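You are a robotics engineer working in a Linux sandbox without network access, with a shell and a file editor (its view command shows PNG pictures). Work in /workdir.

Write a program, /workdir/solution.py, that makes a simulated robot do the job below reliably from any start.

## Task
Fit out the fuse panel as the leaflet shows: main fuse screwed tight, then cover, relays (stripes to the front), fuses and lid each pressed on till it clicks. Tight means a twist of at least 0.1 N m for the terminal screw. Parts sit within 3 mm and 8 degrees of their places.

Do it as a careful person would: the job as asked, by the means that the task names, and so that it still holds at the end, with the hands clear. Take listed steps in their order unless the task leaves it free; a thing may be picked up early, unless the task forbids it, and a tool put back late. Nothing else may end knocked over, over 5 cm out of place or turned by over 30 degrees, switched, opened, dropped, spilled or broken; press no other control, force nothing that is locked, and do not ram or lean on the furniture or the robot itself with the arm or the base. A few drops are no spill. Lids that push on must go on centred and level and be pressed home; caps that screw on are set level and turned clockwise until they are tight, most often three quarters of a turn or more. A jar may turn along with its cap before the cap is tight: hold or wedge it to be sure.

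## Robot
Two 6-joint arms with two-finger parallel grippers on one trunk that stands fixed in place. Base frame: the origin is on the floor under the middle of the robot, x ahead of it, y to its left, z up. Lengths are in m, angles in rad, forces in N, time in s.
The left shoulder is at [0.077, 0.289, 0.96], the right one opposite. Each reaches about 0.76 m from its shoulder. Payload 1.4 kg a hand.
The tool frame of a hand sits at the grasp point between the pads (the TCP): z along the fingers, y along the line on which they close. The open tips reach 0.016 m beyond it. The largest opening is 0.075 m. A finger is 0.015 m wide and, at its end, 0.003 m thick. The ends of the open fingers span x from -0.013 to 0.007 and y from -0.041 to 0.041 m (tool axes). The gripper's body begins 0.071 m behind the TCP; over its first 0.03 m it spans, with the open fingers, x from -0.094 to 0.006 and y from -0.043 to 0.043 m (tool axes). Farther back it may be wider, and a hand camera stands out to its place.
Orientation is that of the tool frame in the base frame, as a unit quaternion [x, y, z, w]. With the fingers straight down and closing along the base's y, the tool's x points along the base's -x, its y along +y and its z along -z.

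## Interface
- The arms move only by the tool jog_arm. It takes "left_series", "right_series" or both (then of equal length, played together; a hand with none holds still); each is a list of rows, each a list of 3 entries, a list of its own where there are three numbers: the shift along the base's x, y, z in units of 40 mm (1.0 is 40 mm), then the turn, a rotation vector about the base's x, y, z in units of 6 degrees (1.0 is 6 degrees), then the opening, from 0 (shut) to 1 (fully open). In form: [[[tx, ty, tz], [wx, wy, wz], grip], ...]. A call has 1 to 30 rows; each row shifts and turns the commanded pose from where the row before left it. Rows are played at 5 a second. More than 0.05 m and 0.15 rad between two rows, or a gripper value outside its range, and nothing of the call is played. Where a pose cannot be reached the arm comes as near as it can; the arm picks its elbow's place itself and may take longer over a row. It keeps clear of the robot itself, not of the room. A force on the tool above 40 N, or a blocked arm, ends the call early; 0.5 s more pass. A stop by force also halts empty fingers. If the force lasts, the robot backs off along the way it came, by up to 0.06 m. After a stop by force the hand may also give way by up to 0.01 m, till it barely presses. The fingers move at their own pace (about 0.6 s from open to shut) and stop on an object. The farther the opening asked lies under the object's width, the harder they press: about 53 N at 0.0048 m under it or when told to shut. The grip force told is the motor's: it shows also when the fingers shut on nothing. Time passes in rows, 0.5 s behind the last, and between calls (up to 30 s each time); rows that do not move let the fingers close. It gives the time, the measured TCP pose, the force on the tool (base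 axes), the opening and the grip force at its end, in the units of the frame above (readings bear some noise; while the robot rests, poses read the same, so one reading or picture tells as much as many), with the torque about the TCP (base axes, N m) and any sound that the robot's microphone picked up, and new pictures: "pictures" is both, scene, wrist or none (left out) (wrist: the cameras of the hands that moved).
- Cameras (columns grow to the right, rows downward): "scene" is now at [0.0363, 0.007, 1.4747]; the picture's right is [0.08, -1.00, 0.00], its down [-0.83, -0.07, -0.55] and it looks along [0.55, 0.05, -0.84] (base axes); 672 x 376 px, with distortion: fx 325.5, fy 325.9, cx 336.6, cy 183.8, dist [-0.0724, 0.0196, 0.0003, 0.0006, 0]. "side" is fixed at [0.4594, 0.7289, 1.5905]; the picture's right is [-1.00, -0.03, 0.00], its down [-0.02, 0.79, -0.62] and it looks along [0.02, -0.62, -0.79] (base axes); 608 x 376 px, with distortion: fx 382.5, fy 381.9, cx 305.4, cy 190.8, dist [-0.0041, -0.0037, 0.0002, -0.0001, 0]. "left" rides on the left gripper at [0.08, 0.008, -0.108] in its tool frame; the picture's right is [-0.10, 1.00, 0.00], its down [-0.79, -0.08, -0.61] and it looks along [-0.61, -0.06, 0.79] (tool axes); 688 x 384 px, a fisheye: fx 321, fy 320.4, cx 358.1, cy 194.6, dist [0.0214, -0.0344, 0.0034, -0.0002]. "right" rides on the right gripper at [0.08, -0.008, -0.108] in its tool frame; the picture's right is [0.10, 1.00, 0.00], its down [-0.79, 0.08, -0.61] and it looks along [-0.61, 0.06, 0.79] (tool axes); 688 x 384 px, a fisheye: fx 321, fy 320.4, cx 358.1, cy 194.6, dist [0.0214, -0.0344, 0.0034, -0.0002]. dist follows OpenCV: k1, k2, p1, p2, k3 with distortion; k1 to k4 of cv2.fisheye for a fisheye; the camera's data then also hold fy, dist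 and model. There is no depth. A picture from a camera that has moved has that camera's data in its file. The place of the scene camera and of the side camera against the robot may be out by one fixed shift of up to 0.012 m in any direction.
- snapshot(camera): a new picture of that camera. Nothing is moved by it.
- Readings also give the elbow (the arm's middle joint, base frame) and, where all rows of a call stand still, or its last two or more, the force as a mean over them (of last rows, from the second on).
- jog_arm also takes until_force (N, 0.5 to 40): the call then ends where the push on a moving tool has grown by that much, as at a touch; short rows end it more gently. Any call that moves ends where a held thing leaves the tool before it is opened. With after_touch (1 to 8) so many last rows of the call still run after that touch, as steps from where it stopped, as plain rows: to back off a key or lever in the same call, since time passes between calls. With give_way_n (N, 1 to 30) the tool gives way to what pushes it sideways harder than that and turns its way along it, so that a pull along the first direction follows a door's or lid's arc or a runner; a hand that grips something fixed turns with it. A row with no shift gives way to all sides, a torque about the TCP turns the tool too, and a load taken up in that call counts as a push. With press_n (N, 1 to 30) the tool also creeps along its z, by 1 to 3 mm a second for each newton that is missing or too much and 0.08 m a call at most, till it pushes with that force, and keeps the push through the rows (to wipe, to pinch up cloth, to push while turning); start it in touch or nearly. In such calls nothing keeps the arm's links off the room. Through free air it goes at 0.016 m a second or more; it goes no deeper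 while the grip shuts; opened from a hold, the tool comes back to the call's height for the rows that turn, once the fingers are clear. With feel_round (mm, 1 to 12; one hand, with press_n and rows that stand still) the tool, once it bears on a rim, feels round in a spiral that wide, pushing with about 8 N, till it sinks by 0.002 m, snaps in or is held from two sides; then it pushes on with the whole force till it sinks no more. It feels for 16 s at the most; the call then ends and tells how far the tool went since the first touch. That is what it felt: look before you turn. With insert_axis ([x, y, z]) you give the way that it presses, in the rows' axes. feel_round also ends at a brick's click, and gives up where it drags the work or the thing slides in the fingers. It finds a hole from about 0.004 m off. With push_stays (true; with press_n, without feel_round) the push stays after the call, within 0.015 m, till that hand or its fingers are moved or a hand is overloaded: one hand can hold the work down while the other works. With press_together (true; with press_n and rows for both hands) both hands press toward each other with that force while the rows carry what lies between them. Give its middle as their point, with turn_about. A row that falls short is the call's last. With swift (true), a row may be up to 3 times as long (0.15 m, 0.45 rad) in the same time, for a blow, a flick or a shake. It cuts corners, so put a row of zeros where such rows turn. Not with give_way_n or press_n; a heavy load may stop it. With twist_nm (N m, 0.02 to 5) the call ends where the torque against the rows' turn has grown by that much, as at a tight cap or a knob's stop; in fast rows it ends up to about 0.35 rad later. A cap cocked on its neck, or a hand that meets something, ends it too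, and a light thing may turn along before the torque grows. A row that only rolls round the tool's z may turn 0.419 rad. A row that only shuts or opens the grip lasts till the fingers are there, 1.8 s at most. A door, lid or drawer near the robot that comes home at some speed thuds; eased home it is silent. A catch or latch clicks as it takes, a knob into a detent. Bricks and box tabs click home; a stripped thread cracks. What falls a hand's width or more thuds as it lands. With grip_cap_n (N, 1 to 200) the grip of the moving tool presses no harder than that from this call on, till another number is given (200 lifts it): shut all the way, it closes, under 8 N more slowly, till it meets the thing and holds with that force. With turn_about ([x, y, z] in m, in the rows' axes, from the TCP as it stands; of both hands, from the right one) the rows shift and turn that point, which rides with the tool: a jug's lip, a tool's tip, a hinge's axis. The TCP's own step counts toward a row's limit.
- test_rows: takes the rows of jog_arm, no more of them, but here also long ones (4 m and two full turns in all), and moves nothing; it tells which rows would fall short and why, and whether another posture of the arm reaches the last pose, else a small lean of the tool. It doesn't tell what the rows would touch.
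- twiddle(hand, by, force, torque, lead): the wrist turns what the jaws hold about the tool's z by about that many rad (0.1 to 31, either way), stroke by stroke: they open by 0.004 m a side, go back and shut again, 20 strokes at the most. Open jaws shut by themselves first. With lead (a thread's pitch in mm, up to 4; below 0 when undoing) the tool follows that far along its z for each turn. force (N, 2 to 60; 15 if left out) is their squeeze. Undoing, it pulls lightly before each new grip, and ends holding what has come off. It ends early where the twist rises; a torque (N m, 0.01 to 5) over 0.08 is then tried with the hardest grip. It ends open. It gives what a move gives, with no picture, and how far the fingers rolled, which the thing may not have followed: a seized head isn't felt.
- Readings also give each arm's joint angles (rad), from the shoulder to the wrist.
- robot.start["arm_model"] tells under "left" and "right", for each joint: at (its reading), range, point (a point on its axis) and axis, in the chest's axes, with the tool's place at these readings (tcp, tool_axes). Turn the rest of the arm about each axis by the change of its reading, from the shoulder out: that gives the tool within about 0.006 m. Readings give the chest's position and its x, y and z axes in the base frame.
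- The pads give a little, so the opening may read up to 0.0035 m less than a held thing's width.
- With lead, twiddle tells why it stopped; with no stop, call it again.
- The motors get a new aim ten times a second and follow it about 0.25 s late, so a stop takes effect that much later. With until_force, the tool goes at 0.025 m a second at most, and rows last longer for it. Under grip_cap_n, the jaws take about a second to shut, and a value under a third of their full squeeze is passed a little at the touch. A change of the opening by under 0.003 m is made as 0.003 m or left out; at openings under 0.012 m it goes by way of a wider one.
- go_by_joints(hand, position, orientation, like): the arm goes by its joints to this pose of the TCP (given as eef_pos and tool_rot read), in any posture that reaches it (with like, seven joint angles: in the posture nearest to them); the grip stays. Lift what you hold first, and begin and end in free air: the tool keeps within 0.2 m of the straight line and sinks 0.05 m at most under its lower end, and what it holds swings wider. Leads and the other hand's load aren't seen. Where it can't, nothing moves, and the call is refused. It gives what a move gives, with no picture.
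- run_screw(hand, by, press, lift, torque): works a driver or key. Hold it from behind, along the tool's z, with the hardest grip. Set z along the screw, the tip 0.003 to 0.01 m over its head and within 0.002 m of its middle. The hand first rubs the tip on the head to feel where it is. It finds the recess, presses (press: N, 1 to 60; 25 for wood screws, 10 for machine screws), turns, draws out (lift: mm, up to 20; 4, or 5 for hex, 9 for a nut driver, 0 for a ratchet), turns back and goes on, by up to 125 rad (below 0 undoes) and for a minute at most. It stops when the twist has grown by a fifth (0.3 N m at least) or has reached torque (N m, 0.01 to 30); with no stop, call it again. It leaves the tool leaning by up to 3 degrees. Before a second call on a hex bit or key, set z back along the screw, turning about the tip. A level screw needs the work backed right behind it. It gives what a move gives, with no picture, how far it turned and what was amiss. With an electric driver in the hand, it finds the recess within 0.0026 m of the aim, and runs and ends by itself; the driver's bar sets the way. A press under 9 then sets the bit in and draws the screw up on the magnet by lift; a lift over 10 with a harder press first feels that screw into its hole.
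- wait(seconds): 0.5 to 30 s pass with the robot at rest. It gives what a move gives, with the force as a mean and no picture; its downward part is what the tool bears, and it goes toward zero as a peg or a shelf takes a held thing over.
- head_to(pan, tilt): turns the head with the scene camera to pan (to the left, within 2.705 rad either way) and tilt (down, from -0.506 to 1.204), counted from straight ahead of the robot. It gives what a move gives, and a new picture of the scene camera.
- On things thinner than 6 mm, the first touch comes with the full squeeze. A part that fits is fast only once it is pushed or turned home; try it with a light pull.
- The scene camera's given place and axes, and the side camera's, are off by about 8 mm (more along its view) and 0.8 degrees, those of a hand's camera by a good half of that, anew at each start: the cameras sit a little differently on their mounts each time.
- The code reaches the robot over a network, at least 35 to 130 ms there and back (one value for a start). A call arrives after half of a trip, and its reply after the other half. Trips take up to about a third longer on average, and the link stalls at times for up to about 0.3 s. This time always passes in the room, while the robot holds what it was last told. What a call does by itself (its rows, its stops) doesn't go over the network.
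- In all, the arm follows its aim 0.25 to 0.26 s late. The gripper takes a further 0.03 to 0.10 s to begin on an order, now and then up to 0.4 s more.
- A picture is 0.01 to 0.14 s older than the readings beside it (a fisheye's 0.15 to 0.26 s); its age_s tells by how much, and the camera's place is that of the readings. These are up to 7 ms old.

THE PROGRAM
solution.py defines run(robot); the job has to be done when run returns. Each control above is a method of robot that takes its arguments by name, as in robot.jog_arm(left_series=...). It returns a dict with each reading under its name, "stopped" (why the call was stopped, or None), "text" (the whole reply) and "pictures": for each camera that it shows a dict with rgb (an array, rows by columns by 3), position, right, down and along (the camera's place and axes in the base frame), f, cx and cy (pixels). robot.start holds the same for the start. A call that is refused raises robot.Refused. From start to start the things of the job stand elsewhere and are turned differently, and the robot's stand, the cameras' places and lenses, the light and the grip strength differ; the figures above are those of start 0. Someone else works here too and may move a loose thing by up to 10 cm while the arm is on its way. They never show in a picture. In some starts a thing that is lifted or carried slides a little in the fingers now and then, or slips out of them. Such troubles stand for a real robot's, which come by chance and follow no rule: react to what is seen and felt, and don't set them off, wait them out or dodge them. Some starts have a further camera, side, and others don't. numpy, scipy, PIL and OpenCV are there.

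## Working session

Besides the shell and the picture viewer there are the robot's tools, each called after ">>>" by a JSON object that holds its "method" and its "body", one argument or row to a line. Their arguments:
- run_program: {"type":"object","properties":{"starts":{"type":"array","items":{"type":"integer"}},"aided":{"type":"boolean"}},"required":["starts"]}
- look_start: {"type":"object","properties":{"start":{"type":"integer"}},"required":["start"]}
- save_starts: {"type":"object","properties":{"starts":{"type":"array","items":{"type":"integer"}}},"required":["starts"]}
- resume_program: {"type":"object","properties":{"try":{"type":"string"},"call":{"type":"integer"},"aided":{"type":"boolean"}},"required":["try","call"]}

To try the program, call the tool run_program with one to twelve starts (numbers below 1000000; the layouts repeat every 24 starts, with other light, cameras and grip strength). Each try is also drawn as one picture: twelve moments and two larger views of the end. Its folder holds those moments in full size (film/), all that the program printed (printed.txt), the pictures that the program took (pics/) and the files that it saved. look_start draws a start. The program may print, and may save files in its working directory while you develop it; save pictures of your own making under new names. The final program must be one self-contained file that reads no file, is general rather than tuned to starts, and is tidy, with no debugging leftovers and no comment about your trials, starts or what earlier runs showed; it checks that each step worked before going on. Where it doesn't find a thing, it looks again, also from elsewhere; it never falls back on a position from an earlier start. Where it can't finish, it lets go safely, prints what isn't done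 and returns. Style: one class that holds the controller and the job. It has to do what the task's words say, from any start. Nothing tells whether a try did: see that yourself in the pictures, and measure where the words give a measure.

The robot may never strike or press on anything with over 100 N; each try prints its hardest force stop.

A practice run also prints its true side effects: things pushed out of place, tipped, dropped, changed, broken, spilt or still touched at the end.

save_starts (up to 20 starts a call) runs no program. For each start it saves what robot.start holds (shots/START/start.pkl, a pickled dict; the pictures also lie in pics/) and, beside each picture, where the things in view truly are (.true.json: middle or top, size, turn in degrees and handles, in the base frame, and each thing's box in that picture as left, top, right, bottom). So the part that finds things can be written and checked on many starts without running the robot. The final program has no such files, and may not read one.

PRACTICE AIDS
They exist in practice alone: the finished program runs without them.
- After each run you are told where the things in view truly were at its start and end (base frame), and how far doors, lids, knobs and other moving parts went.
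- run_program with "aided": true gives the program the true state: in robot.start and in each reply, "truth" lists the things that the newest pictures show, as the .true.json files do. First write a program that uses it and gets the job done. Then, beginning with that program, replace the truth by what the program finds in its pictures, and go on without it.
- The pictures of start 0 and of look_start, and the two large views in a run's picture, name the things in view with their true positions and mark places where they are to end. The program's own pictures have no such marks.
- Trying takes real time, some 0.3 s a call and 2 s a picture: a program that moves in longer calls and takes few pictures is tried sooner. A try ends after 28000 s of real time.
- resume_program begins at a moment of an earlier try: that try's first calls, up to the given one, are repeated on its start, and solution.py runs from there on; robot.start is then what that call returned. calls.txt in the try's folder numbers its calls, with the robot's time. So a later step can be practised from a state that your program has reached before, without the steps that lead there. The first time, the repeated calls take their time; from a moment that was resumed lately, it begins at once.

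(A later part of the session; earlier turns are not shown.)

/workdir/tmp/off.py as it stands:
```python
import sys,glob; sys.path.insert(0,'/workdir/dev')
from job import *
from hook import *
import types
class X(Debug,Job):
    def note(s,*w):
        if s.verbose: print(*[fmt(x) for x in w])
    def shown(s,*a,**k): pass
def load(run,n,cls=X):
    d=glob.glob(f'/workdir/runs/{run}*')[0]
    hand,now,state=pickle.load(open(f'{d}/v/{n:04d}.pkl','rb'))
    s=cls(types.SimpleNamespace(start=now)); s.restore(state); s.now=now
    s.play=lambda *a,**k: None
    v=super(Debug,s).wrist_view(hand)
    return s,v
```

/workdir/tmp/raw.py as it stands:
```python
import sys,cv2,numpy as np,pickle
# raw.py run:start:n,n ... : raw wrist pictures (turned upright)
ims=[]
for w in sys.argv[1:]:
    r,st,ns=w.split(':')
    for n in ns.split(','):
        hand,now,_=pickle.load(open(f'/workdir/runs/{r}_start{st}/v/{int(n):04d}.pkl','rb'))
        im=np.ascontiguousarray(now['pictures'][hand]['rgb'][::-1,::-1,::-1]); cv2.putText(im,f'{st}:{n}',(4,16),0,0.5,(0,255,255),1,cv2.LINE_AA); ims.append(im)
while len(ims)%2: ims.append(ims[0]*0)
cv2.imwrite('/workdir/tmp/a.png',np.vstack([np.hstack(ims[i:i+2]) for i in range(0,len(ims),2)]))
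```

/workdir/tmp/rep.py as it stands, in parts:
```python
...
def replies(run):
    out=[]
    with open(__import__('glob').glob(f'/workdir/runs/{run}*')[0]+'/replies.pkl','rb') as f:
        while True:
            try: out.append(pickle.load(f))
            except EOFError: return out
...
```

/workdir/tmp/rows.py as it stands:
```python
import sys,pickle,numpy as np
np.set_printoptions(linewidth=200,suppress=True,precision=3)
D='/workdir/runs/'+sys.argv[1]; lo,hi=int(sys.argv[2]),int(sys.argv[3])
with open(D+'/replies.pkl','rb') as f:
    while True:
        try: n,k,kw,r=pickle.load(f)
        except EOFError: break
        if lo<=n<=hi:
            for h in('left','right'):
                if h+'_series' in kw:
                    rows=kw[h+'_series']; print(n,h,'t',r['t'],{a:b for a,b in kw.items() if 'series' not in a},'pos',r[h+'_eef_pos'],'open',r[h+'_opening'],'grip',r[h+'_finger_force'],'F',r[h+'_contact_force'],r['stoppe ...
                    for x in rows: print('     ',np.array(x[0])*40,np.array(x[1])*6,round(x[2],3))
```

View /workdir/tmp/a.png

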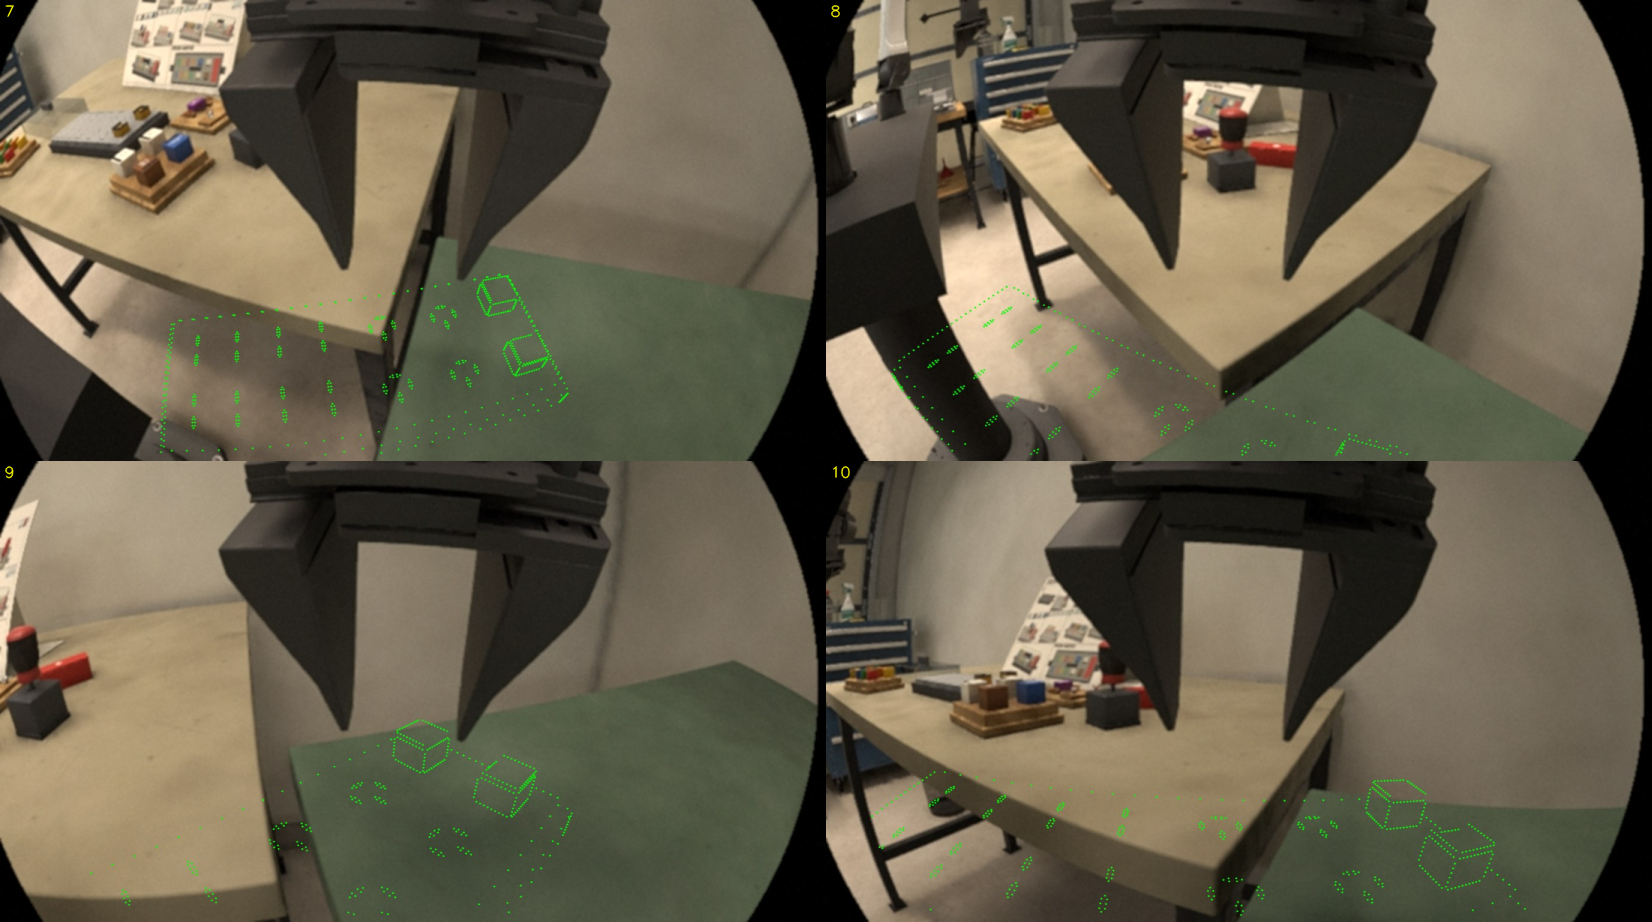

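```bash
cd /workdir; sed -n '/===== 19/,$p' runs/071_start83/dbg.txt | grep -v "shift\|likely\|^\[[0-9]*\] fit\|travel room\|survey" | cut -c1-250 | head -50; grep -n "force on the tool\|40 N\|over" runs/071_start80/dbg.txt | grep -v "as much as was asked" | cut -c1-300 | head
```

```text
[351] ===== 19 a green fuse 793.80 cpu 97.60
[351] CHECKPOINT s19 call 351 t 793.80 real 2656.40
[351] pick fuse 12 left tilt 15.00 heading 18.45 margin 0.91
[352] locate fuse rack 0.93 244 [-0.11  1.05  0.03] [ 0.02 -0.05  0.14]
[353] locate fuse rack 0.86 224 [-0.11 -0.46 -0.19] [ 0.02 -0.10 -0.08]
[355] shut t 800.70 tip [-112.41  285.12    7.27] F [ 0.34 -0.14  0.07] M [-0.04 -0.02  0.01] open 8.00 55.10
[355] hold fuse 12 [0.58 0.02 0.19] [-0.20 -0.05 -0.06]
[356] lifted t 801.80 tip [-112.32  284.75   24.08] F [-0.60  0.00 -1.00] M [ 0.03 -0.03 -0.01] open 8.40 18.20
[356] low way 13 [77.00 77.00 77.00 77.00 69.00 69.00 69.00 69.00 69.00 69.00 69.00 76.00 83.00 84.00 90.00 90.00]
[357]    << jog_arm 805.10 stopped in row 11 (left hand): the held thing left the tool; the commanded pose is now the measured one stopped in row 11 (left hand): the held thing left the tool; the commanded pose is now the measured one
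[358] TROUBLE a green fuse the fuse 12 has left the fingers 
[362] locate panel 0.82 896 [-0.90 -1.34  0.19] [-0.02 -0.05 -0.08]
[363] locate panel 0.79 963 [-0.95 -1.71  0.08] [-0.11  0.02 -0.14]
[364] locate panel 0.82 1039 [-0.12 -0.24  0.41] [-0.05 -0.05  0.04]
[364] fallen fuse 12 [(0.77, 404, True, [-1.0, -0.01, 0.01]), (0.73, 371, True, [1.0, 0.01, 0.01]), (0.72, 364, True, [1.0, 0.0, 0.01]), (0.72, 363, True, [-1.0, -0.0, 0.01]), (0.63, 278, False, [-1.0, -0.01, 0.02]), (0.63, 277, False, [1.0, 0.01, 0.
[364] TROUBLE a green fuse no grasp stands the fuse 12 up 
[367] locate panel 0.77 719 [-0.62 -1.24  0.18] [-0.06 -0.02 -0.04]
[368] locate panel 0.83 1072 [-1.12 -2.32  0.28] [-0.19 -0.00 -0.24]
[369] locate panel 0.83 993 [0.21 0.28 0.33] [ 0.07 -0.00  0.18]
[369] fallen fuse 12 [(0.69, 350, True, [1.0, 0.0, 0.01]), (0.69, 349, True, [-1.0, -0.0, 0.01]), (0.69, 349, True, [1.0, 0.0, 0.01]), (0.69, 349, True, [-1.0, -0.0, 0.01]), (0.7, 304, False, [-1.0, -0.01, 0.03]), (0.69, 304, False, [1.0, 0.01, 0.03]
[369] TROUBLE a green fuse no grasp stands the fuse 12 up 
[372] locate panel 0.76 711 [-0.57 -0.70  0.31] [-0.01 -0.01 -0.05]
[373] locate panel 0.82 1053 [-0.96 -2.28  0.01] [-0.11 -0.01 -0.25]
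[374] locate panel 0.81 979 [-0.10  0.13  0.57] [-0.04 -0.01  0.17]
[374] fallen fuse 12 [(0.7, 349, True, [1.0, 0.0, 0.01]), (0.7, 348, True, [-1.0, -0.0, 0.01]), (0.74, 327, False, [1.0, 0.01, 0.04]), (0.75, 324, False, [1.0, 0.01, 0.04]), (0.74, 326, False, [-1.0, -0.01, 0.04]), (0.69, 346, True, [1.0, 0.0, 0.01])
[374] TROUBLE a green fuse no grasp stands the fuse 12 up 
[377] locate panel 0.77 717 [-0.83 -1.50 -0.20] [ 0.03  0.05 -0.16]
[378] locate panel 0.83 1069 [-1.04 -2.24  0.61] [-0.17 -0.09 -0.23]
[379] locate panel 0.82 1000 [-0.04 -0.30  0.49] [-0.04 -0.04  0.09]
[379] fallen fuse 12 [(0.71, 361, True, [-1.0, -0.0, 0.0]), (0.71, 358, True, [1.0, 0.0, 0.0]), (0.71, 358, True, [1.0, 0.0, 0.0]), (0.71, 357, True, [-1.0, -0.0, 0.0]), (0.69, 302, False, [-1.0, -0.01, 0.03]), (0.69, 300, False, [1.0, 0.01, 0.03])]
[379] TROUBLE a green fuse no grasp stands the fuse 12 up 
[382] locate panel 0.78 735 [-1.02 -1.49 -0.25] [-0.01  0.04 -0.11]
[383] locate panel 0.82 1052 [-0.43 -1.32  0.23] [-0.06 -0.05 -0.09]
[384] locate panel 0.80 976 [0.11 0.31 0.53] [ 0.01 -0.06  0.12]
[384] fallen fuse 12 [(0.7, 354, True, [-1.0, -0.0, 0.01]), (0.7, 353, True, [1.0, 0.0, 0.01]), (0.7, 353, True, [1.0, 0.0, 0.01]), (0.7, 351, True, [-1.0, -0.0, 0.01]), (0.65, 284, False, [1.0, 0.01, 0.03]), (0.65, 284, False, [1.0, 0.01, 0.03])]
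[384] TROUBLE a green fuse no grasp stands the fuse 12 up 
[387] locate panel 0.77 721 [-0.95 -1.95  0.12] [-0.06  0.01 -0.11]
[388] locate panel 0.81 1042 [-1.01 -1.72  0.27] [-0.15 -0.03 -0.18]
[389] locate panel 0.79 962 [-0.36 -0.09  0.40] [0.03 0.02 0.11]
[389] fallen fuse 12 [(0.68, 346, True, [1.0, 0.0, 0.0]), (0.68, 346, True, [-1.0, -0.0, 0.0]), (0.68, 346, True, [1.0, 0.0, 0.0]), (0.68, 343, True, [-1.0, -0.0, 0.0]), (0.7, 304, False, [-1.0, -0.01, 0.03]), (0.7, 302, False, [1.0, 0.01, 0.03])]
[389] TROUBLE a green fuse no grasp stands the fuse 12 up 
[389] FAILED (19, 'a green fuse')
[389] Traceback (most recent call last):
  File "solution.py", line 2276, in run
    try: s.run()
         ~~~~~^^
  File "solution.py", line 2150, in run
    while steps and self.attempt(*steps[0]):
                    ~~~~~~~~~~~~^^^^^^^^^^^
  File "solution.py", line 2271, in attempt
10:[3] survey cover [ 0.44 -0.36] -30.00 0.75
128:[46]    << jog_arm 92.10 stopped in row 3 (right hand): the force on the tool passed its limit at 49 N (the readings are from after the stop); the commanded pose is now the measured one stops so far: 1, the hardest at 49 N | stopped in row 3 (right hand): the force on the tool passed its limit a
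187:[58] hover 0 [-1.84  1.75  0.50] tilt 30.19 []
192:[59] hover 0 [0.33 2.26 1.01] tilt 30.30 []
197:[60] hover 0 [-0.41  0.15 -0.18] tilt 30.31 []
206:[62] hover 1 [ 0.18 -0.02  1.35] tilt 30.45 []
215:[64] hover 2 [ 0.55 -1.79  0.09] tilt 30.74 []
224:[66] hover 3 [-0.61  0.88 -0.45] tilt 30.85 []
233:[68] hover 4 [-0.43 -1.01 -0.67] tilt 30.76 []
242:[70] hover 5 [-1.43  0.50  0.71] tilt 30.71 []
```

```bash
cd /workdir/tmp; ls ../shots | tr '\n' ' '; grep -h "^\[[23]\] survey" ../runs/06[67]*/dbg.txt ../runs/07[01]*/dbg.txt | awk '{n=$3; if($4=="rack")n=n$4; print n,$NF}' | sort | awk '{a[$1]=a[$1]" "$2} END{for(k in a)print k,a[k]}'; sed -n 112,140p ../runs/071_start80/dbg.txt | cut -c1-220; python rows.py 071_start80 44 47 | cut -c1-200 | tail -32; python raw.py 071:83:362,363,364 071:80:45; cat fp4.py
```

```text
0 1 10 11 12 13 14 15 16 17 18 19 2 20 21 22 23 3 4 5 6 7 73 8 9 stand  0.77 0.80 0.80 0.80 0.81 0.81 0.83 0.84 0.84 0.85 0.87 0.87 0.88 0.96
lid  0.35 0.77 0.80 0.82 0.82 0.85 0.85 0.86 0.87 0.88 0.89 0.91 0.91 0.92
relayrack  0.50 0.70 0.71 0.73 0.73 0.73 0.73 0.74 0.74 0.74 0.74 0.74 0.75 0.75
panel  0.36 0.58 0.59 0.60 0.61 0.62 0.62 0.62 0.63 0.64 0.65 0.65 0.66 0.70
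leaflet  0.29 0.91 0.92 0.94 0.95 0.97 0.97 0.97 0.98 0.98 0.98 0.99 0.99 0.99
cover  0.38 0.68 0.68 0.70 0.71 0.71 0.73 0.73 0.75 0.75 0.77 0.78 0.80 0.82
tray  0.57 0.60 0.62 0.64 0.65 0.66 0.67 0.68 0.69 0.70 0.70 0.71 0.71 0.75
fuserack  0.56 0.57 0.57 0.58 0.58 0.59 0.59 0.59 0.61 0.61 0.61 0.62 0.64 0.66
[39] lifted t 78.00 tip [  74.73 -250.25    1.60] F [ 0.50 -1.10 -0.80] M [-0.01 -0.02  0.03] open 9.70 56.10
[39] low way 12 [52.00 52.00 52.00 50.00 46.00 55.00 73.00 86.00 86.00 86.00]
[40] locate panel 0.92 498 [-0.58 -0.70 -0.78] [-0.06 -0.02  0.05]
[40]    shift 1.07
[40] off seat [ 1.28  0.14 27.60] [ 0.65 -0.21  0.13] F [-0.90 -0.40 -0.20] 81.50
[41] locate panel 0.94 451 [-1.12  0.78 -0.69] [-0.05  0.03  0.16]
[41]    shift 1.21
[41] off seat [ 0.76 -1.21  9.34] [0.20 0.10 0.05] F [-0.50 -0.50 -0.10] 83.00
[42] locate panel 0.92 410 [-1.24  0.75 -0.47] [-0.06 -0.02  0.15]
[42]    shift 1.25
[42] off seat [0.22 0.06 0.79] [-0.16 -0.15 -0.38] F [-0.40  0.40  0.30] 85.00
[42] peck [0.00 0.00] [0.00 0.00] [0.22 0.06 0.79] 
[42] start turn 40 heading -0.38
[43] locate panel 0.80 295 [ 0.89 -0.85  0.15] [ 0.07 -0.01 -0.30]
[43]    shift 0.81
[43] off seat [ 1.46 -0.15 -0.56] [-0.53 -1.14  1.68] F [3.20 1.60 1.80] 88.50
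[46]    << jog_arm 92.10 stopped in row 3 (right hand): the force on the tool passed its limit at 49 N (the readings are from after the stop); the commanded pose is now the measured one stops so far: 1, the hardest at 49
[46] locate panel 0.78 287 [ 1.61 -0.94  1.45] [ 0.05 -0.24 -0.21]
[46]    shift 1.84
[46] rise 4.20 0.76 []
[46] ===== 4 tightening screw 0 92.10 cpu 15.27
[46] CHECKPOINT s4 call 46 t 92.10 real 316.53
[46] travel room 43.67 lift 0.10
[47]    << jog_arm 97.60  stops so far: 1, the hardest at 49 N
[47] locate stand 0.75 131 [-2.51  2.54  0.36] [-0.18 -0.11 -1.40]
[47]    shift 4.27
[47] fit driver 0.88 100 [ -0.21   0.29  -0.15  -0.92  -1.33 -21.00]
[47] fit driver 0.52 59 [ 0.20  0.32  0.17 -0.55 -0.66 34.10]
[47] fit driver 0.46 53 [ 0.74  1.01 -1.30 -1.38  0.04 -7.89]
44 right t 89.7 {} pos [0.4423, -0.1117, 0.8016] open 0.0108 grip 0.0 F [-4.7, 0.7, -0.2] None
      [0. 0. 0.] [0. 0. 0.] 0.18
45 right t 91.0 {'pictures': 'wrist'} pos [0.4423, -0.1119, 0.804] open 0.0108 grip 0.1 F [-5.7, -0.3, -22.0] None
      [0.077 0.004 7.736] [ 0.001 -0.003 -0.   ] 0.18
      [0.054 0.003 5.415] [ 0.001 -0.002 -0.   ] 0.18
      [0.023 0.001 2.321] [ 0.    -0.001 -0.   ] 0.18
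      [0. 0. 0.] [0. 0. 0.] 0.18
46 right t 92.1 {'pictures': 'wrist'} pos [0.4429, -0.1117, 0.8032] open 0.0106 grip 0.1 F [2.9, 2.3, -4.9] stopped in row 3 (right hand): the force on the tool passed its limit at 49 N (the readings 
      [0.077 0.104 6.536] [ 0.14  -0.105  0.096] 0.18
      [0.054 0.073 4.575] [ 0.098 -0.073  0.067] 0.18
      [0.023 0.031 1.961] [ 0.042 -0.031  0.029] 0.18
      [0. 0. 0.] [0. 0. 0.] 0.18
47 right t 97.6 {'pictures': 'wrist'} pos [0.4724, -0.4244, 0.8703] open 0.0745 grip 0.1 F [0.2, -0.3, 0.0] None
      [ 0.  0. 25.] [ 0. -0.  0.] 1.0
      [-0. -0. 25.] [-0.  0. -0.] 1.0
      [ 0.  0. 25.] [0. 0. 0.] 1.0
      [ 0.  0. 25.] [0. 0. 0.] 1.0
      [ 11.234 -27.909   0.054] [0.744 1.869 1.769] 1.0
      [  9.608 -28.93    0.127] [0.906 1.634 1.824] 1.0
      [  7.901 -29.858   0.161] [1.035 1.385 1.874] 1.0
      [  6.117 -30.682   0.159] [1.132 1.125 1.92 ] 1.0
      [  4.26  -31.392   0.125] [1.195 0.859 1.96 ] 1.0
      [  2.338 -31.979   0.064] [1.223 0.59  1.995] 1.0
      [  0.359 -32.434  -0.018] [1.218 0.322 2.026] 1.0
      [ -1.667 -32.751  -0.116] [1.178 0.058 2.051] 1.0
      [ -3.731 -32.923  -0.223] [ 1.106 -0.196  2.071] 1.0
      [ -5.821 -32.945  -0.333] [ 1.003 -0.439  2.086] 1.0
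      [ -0.      0.    -18.385] [ 0.  0. -0.] 1.0
      [  0.     -0.    -12.869] [-0. -0.  0.] 1.0
      [ 0.    -0.    -5.515] [-0. -0.  0.] 1.0
      [0. 0. 0.] [0. 0. 0.] 1.0
from off import *
def desc(s,name,p):
    T=s.pose(name)@p.grasp; U=p.seat@p.hold
    return f"{p.hand} pick tilt {p.tilt/DEG:.0f} head {heading_of(T)/DEG:.0f} m{p.margin:.2f} w{p.widths[1]/MM-3.5:.0f} rough={p.skew} -> {p.holder} final={p.final} at {p.seat[:3,3]*1e3} up {p.seat[2,:3]} tilt {tilts_in(U[None],np.array([0,0,1.]))[0][0]/DEG:.0f} head {heading_of(U)/DEG:.0f} cost {p.cost:.2f}"
def chain(s,name,seats,say=print):
    for k in range(4):
        t0=time.time(); p=s.plan_righting(name,seats)
        if not p: say('   NONE',f'{time.time()-t0:.0f}s'); return 0
        say('  ',desc(s,name,p),f'{time.time()-t0:.0f}s')
        s.attach(name,p.holder,p.seat)
        if p.seat[2,2]>0.99: return k+1
    return 0
if __name__=='__main__':
  for a in sys.argv[1:]:
    run,name,n,X0,Y0=a.split(':')
    s,v=load(run,int(n)); s.verbose=False; t=s.things[name]
    print(a,t.on,t.fallen,t.lost,s.pose(name)[:3,3]*1e3,s.pose(name)[2,:3],flush=True)
    chain(s,name,[s.pose('panel')@x for x in both_ways(float(X0),float(Y0),0)] if 'fuse' in name else [])Traceback (most recent call last):
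  File "/workdir/tmp/raw.py", line 7, in <module>
    hand,now,_=pickle.load(open(f'/workdir/runs/{r}_start{st}/v/{int(n):04d}.pkl','rb'))
                           ~~~~^^^^^^^^^^^^^^^^^^^^^^^^^^^^^^^^^^^^^^^^^^^^^^^^^^^^^^^^
FileNotFoundError: [Errno 2] No such file or directory: '/workdir/runs/071_start80/v/0045.pkl'
```

View /workdir/tmp/a.png

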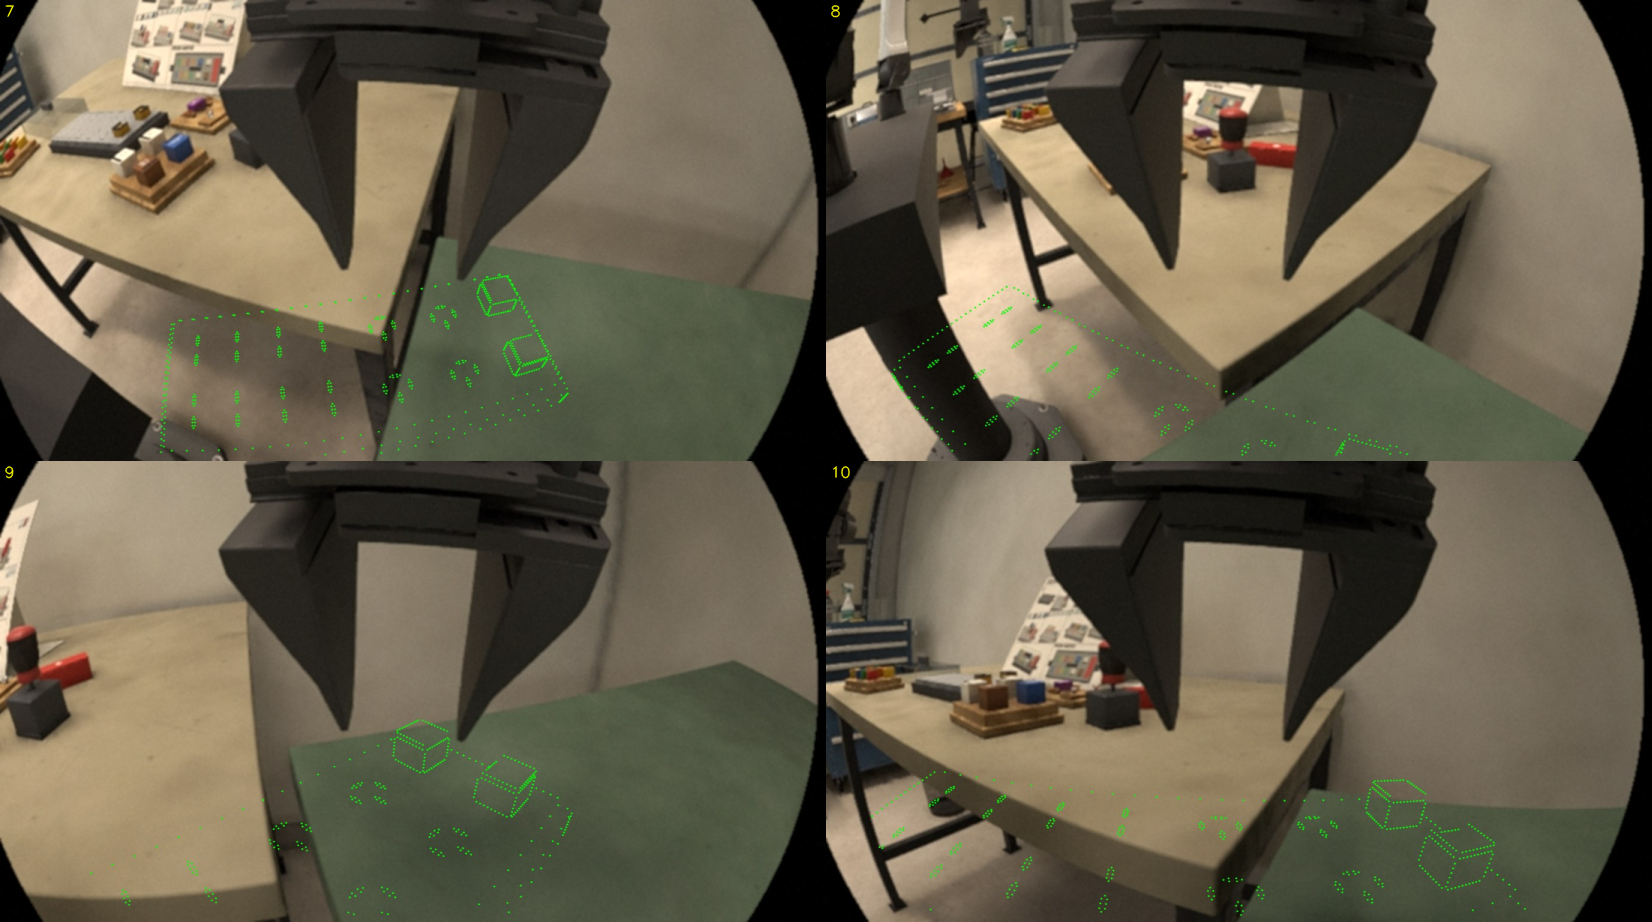

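```bash
cd /workdir/tmp; python raw.py 071:83:362,363,364 071:80:43,46,42; cat > rel.py <<'E'
import pickle,glob,numpy as np
for D in sorted(glob.glob('../runs/06[67]_*')+glob.glob('../runs/07[01]_*')):
    R=[]
    with open(D+'/replies.pkl','rb') as f:
        while len(R)<90:
            try: R.append(pickle.load(f))
            except EOFError: break
    for i,(n,k,kw,r) in enumerate(R[:-2]):
        for h in ('left','right'):
            rows=kw.get(h+'_series')
            if rows and len(rows)==1 and 0.1<rows[0][2]<0.3 and R[i-1][3][h+'_finger_force']>10:
                q=R[i+1][3]; p=R[i-1][3]
                print(D[8:],n,'held %.1f cmd %.1f open %.1f ff %.1f'%(p[h+'_opening']*1e3,rows[0][2]*75,r[h+'_opening']*1e3,r[h+'_finger_force']),'dt %.1f'%(r['t']-p['t']),'F0',p[h+'_contact_force'],'F',r[h+'_contact_force'],'| after: open %.1f dz %.1f'%(q[h+'_opening']*1e3,(q[h+'_eef_pos'][2]-r[h+'_eef_pos'][2])*1e3),q[h+'_contact_force'])
E
python rel.py
```

```text
066_start32 86 held 8.0 cmd 18.0 open 18.1 ff 0.1 dt 0.8 F0 [-4.8, 1.7, -1.0] F [0.5, -0.6, 0.3] | after: open 18.1 dz 19.1 [-1.2, 0.7, 0.6]
067_start39 33 held 9.6 cmd 16.1 open 13.0 ff 0.1 dt 1.2 F0 [1.8, 1.2, 3.3] F [0.2, 1.5, 5.3] | after: open 16.6 dz 11.9 [0.2, -0.1, -0.2]
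067_start39 46 held 9.6 cmd 16.1 open 12.0 ff 0.0 dt 5.8 F0 [1.5, 1.6, 4.6] F [-0.9, -0.3, 2.6] | after: open 16.6 dz 11.3 [0.7, 0.1, -0.8]
067_start57 34 held 9.6 cmd 16.1 open 11.6 ff 0.2 dt 5.8 F0 [-1.0, -0.1, 2.7] F [-1.4, -1.4, 1.7] | after: open 16.5 dz 10.6 [0.3, 0.2, 0.4]
067_start57 45 held 9.6 cmd 16.1 open 13.2 ff 0.0 dt 1.3 F0 [-2.1, -1.3, 2.4] F [0.2, 1.0, 4.4] | after: open 16.5 dz 12.9 [-0.7, -1.3, 0.2]
067_start69 33 held 9.7 cmd 16.2 open 16.6 ff 0.4 dt 1.5 F0 [-1.7, -1.2, 0.9] F [1.1, 0.7, 4.9] | after: open 16.6 dz 11.9 [0.5, -0.2, -1.3]
067_start69 44 held 9.7 cmd 16.2 open 16.6 ff 0.0 dt 1.6 F0 [-2.7, -1.9, 0.0] F [-0.4, -0.3, 1.2] | after: open 16.6 dz 13.8 [0.6, -0.4, -1.1]
067_start72 32 held 9.6 cmd 16.1 open 11.2 ff 0.1 dt 5.8 F0 [-2.5, -1.8, 0.7] F [2.3, 1.8, 3.8] | after: open 11.2 dz 3.5 [0.4, -0.2, -14.1]
067_start72 47 held 9.6 cmd 16.1 open 16.6 ff 0.3 dt 1.5 F0 [-1.6, -1.2, 0.9] F [-1.9, -1.6, 2.0] | after: open 16.6 dz 12.1 [-1.0, -0.7, -0.1]
070_start76 43 held 9.5 cmd 13.8 open 13.5 ff 0.0 dt 1.5 F0 [-2.3, -2.4, 0.6] F [-2.3, -0.5, 0.5] | after: open 13.5 dz 12.7 [-0.7, 0.1, -0.3]
070_start76 55 held 9.5 cmd 13.8 open 13.5 ff 0.1 dt 1.1 F0 [0.1, 1.9, 3.7] F [-1.1, -1.0, 1.0] | after: open 13.5 dz 11.1 [0.5, 0.6, -1.1]
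070_start77 33 held 9.7 cmd 14.0 open 13.7 ff 0.1 dt 1.3 F0 [-3.5, -1.1, 1.2] F [1.0, -0.1, 0.8] | after: open 13.7 dz 13.8 [-1.0, -0.2, -0.6]
070_start77 47 held 9.7 cmd 14.0 open 13.7 ff 0.8 dt 1.2 F0 [-0.4, -0.3, -0.3] F [-0.7, -0.2, 1.8] | after: open 13.7 dz 12.1 [0.9, 0.6, -1.4]
070_start78 32 held 9.6 cmd 13.9 open 13.5 ff 0.0 dt 1.2 F0 [-2.2, -1.9, 2.3] F [4.2, 0.3, 3.4] | after: open 13.5 dz 12.7 [-0.8, -0.7, 0.6]
070_start78 46 held 9.6 cmd 13.9 open 12.0 ff 0.1 dt 1.1 F0 [-0.2, 0.8, 5.2] F [-0.2, 1.7, 4.8] | after: open 13.5 dz 11.6 [0.4, 0.0, -1.1]
070_start79 45 held 9.4 cmd 13.7 open 13.3 ff 0.0 dt 1.2 F0 [-2.4, -0.6, 1.8] F [-0.2, 0.1, 0.5] | after: open 13.3 dz 12.2 [1.2, 0.1, -0.7]
070_start79 58 held 9.4 cmd 13.7 open 13.3 ff 0.1 dt 1.2 F0 [-1.3, -0.6, 0.2] F [0.5, 0.1, 0.2] | after: open 13.3 dz 12.8 [0.1, 0.1, -0.3]
071_start80 33 held 9.7 cmd 14.0 open 13.6 ff 0.0 dt 1.1 F0 [-2.4, -1.3, 3.4] F [0.3, -0.7, 4.8] | after: open 13.6 dz 12.3 [2.0, 0.0, -0.6]
071_start80 44 held 9.2 cmd 13.5 open 10.8 ff 0.0 dt 1.2 F0 [3.2, 1.6, 1.8] F [-4.7, 0.7, -0.2] | after: open 10.8 dz 2.4 [-5.7, -0.3, -22.0]
071_start81 35 held 9.6 cmd 13.9 open 10.9 ff 0.1 dt 2.6 F0 [1.9, 0.4, 2.1] F [0.9, -0.7, 2.0] | after: open 13.4 dz 11.4 [-0.6, -0.7, -0.3]
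071_start81 47 held 9.6 cmd 13.9 open 13.4 ff 0.1 dt 1.3 F0 [1.2, 1.4, 4.1] F [0.9, 1.7, 2.9] | after: open 13.4 dz 11.3 [0.7, 1.2, -0.7]
071_start83 31 held 9.5 cmd 13.8 open 14.0 ff 1.8 dt 1.1 F0 [-3.5, -2.2, 2.4] F [0.8, 0.5, 4.3] | after: open 13.6 dz 11.1 [-0.8, 0.1, -0.4]
071_start83 42 held 9.5 cmd 13.8 open 13.6 ff 0.1 dt 1.1 F0 [-2.3, -1.1, 2.0] F [0.2, 1.1, 3.8] | after: open 13.6 dz 11.4 [0.3, 0.4, -0.5]
```

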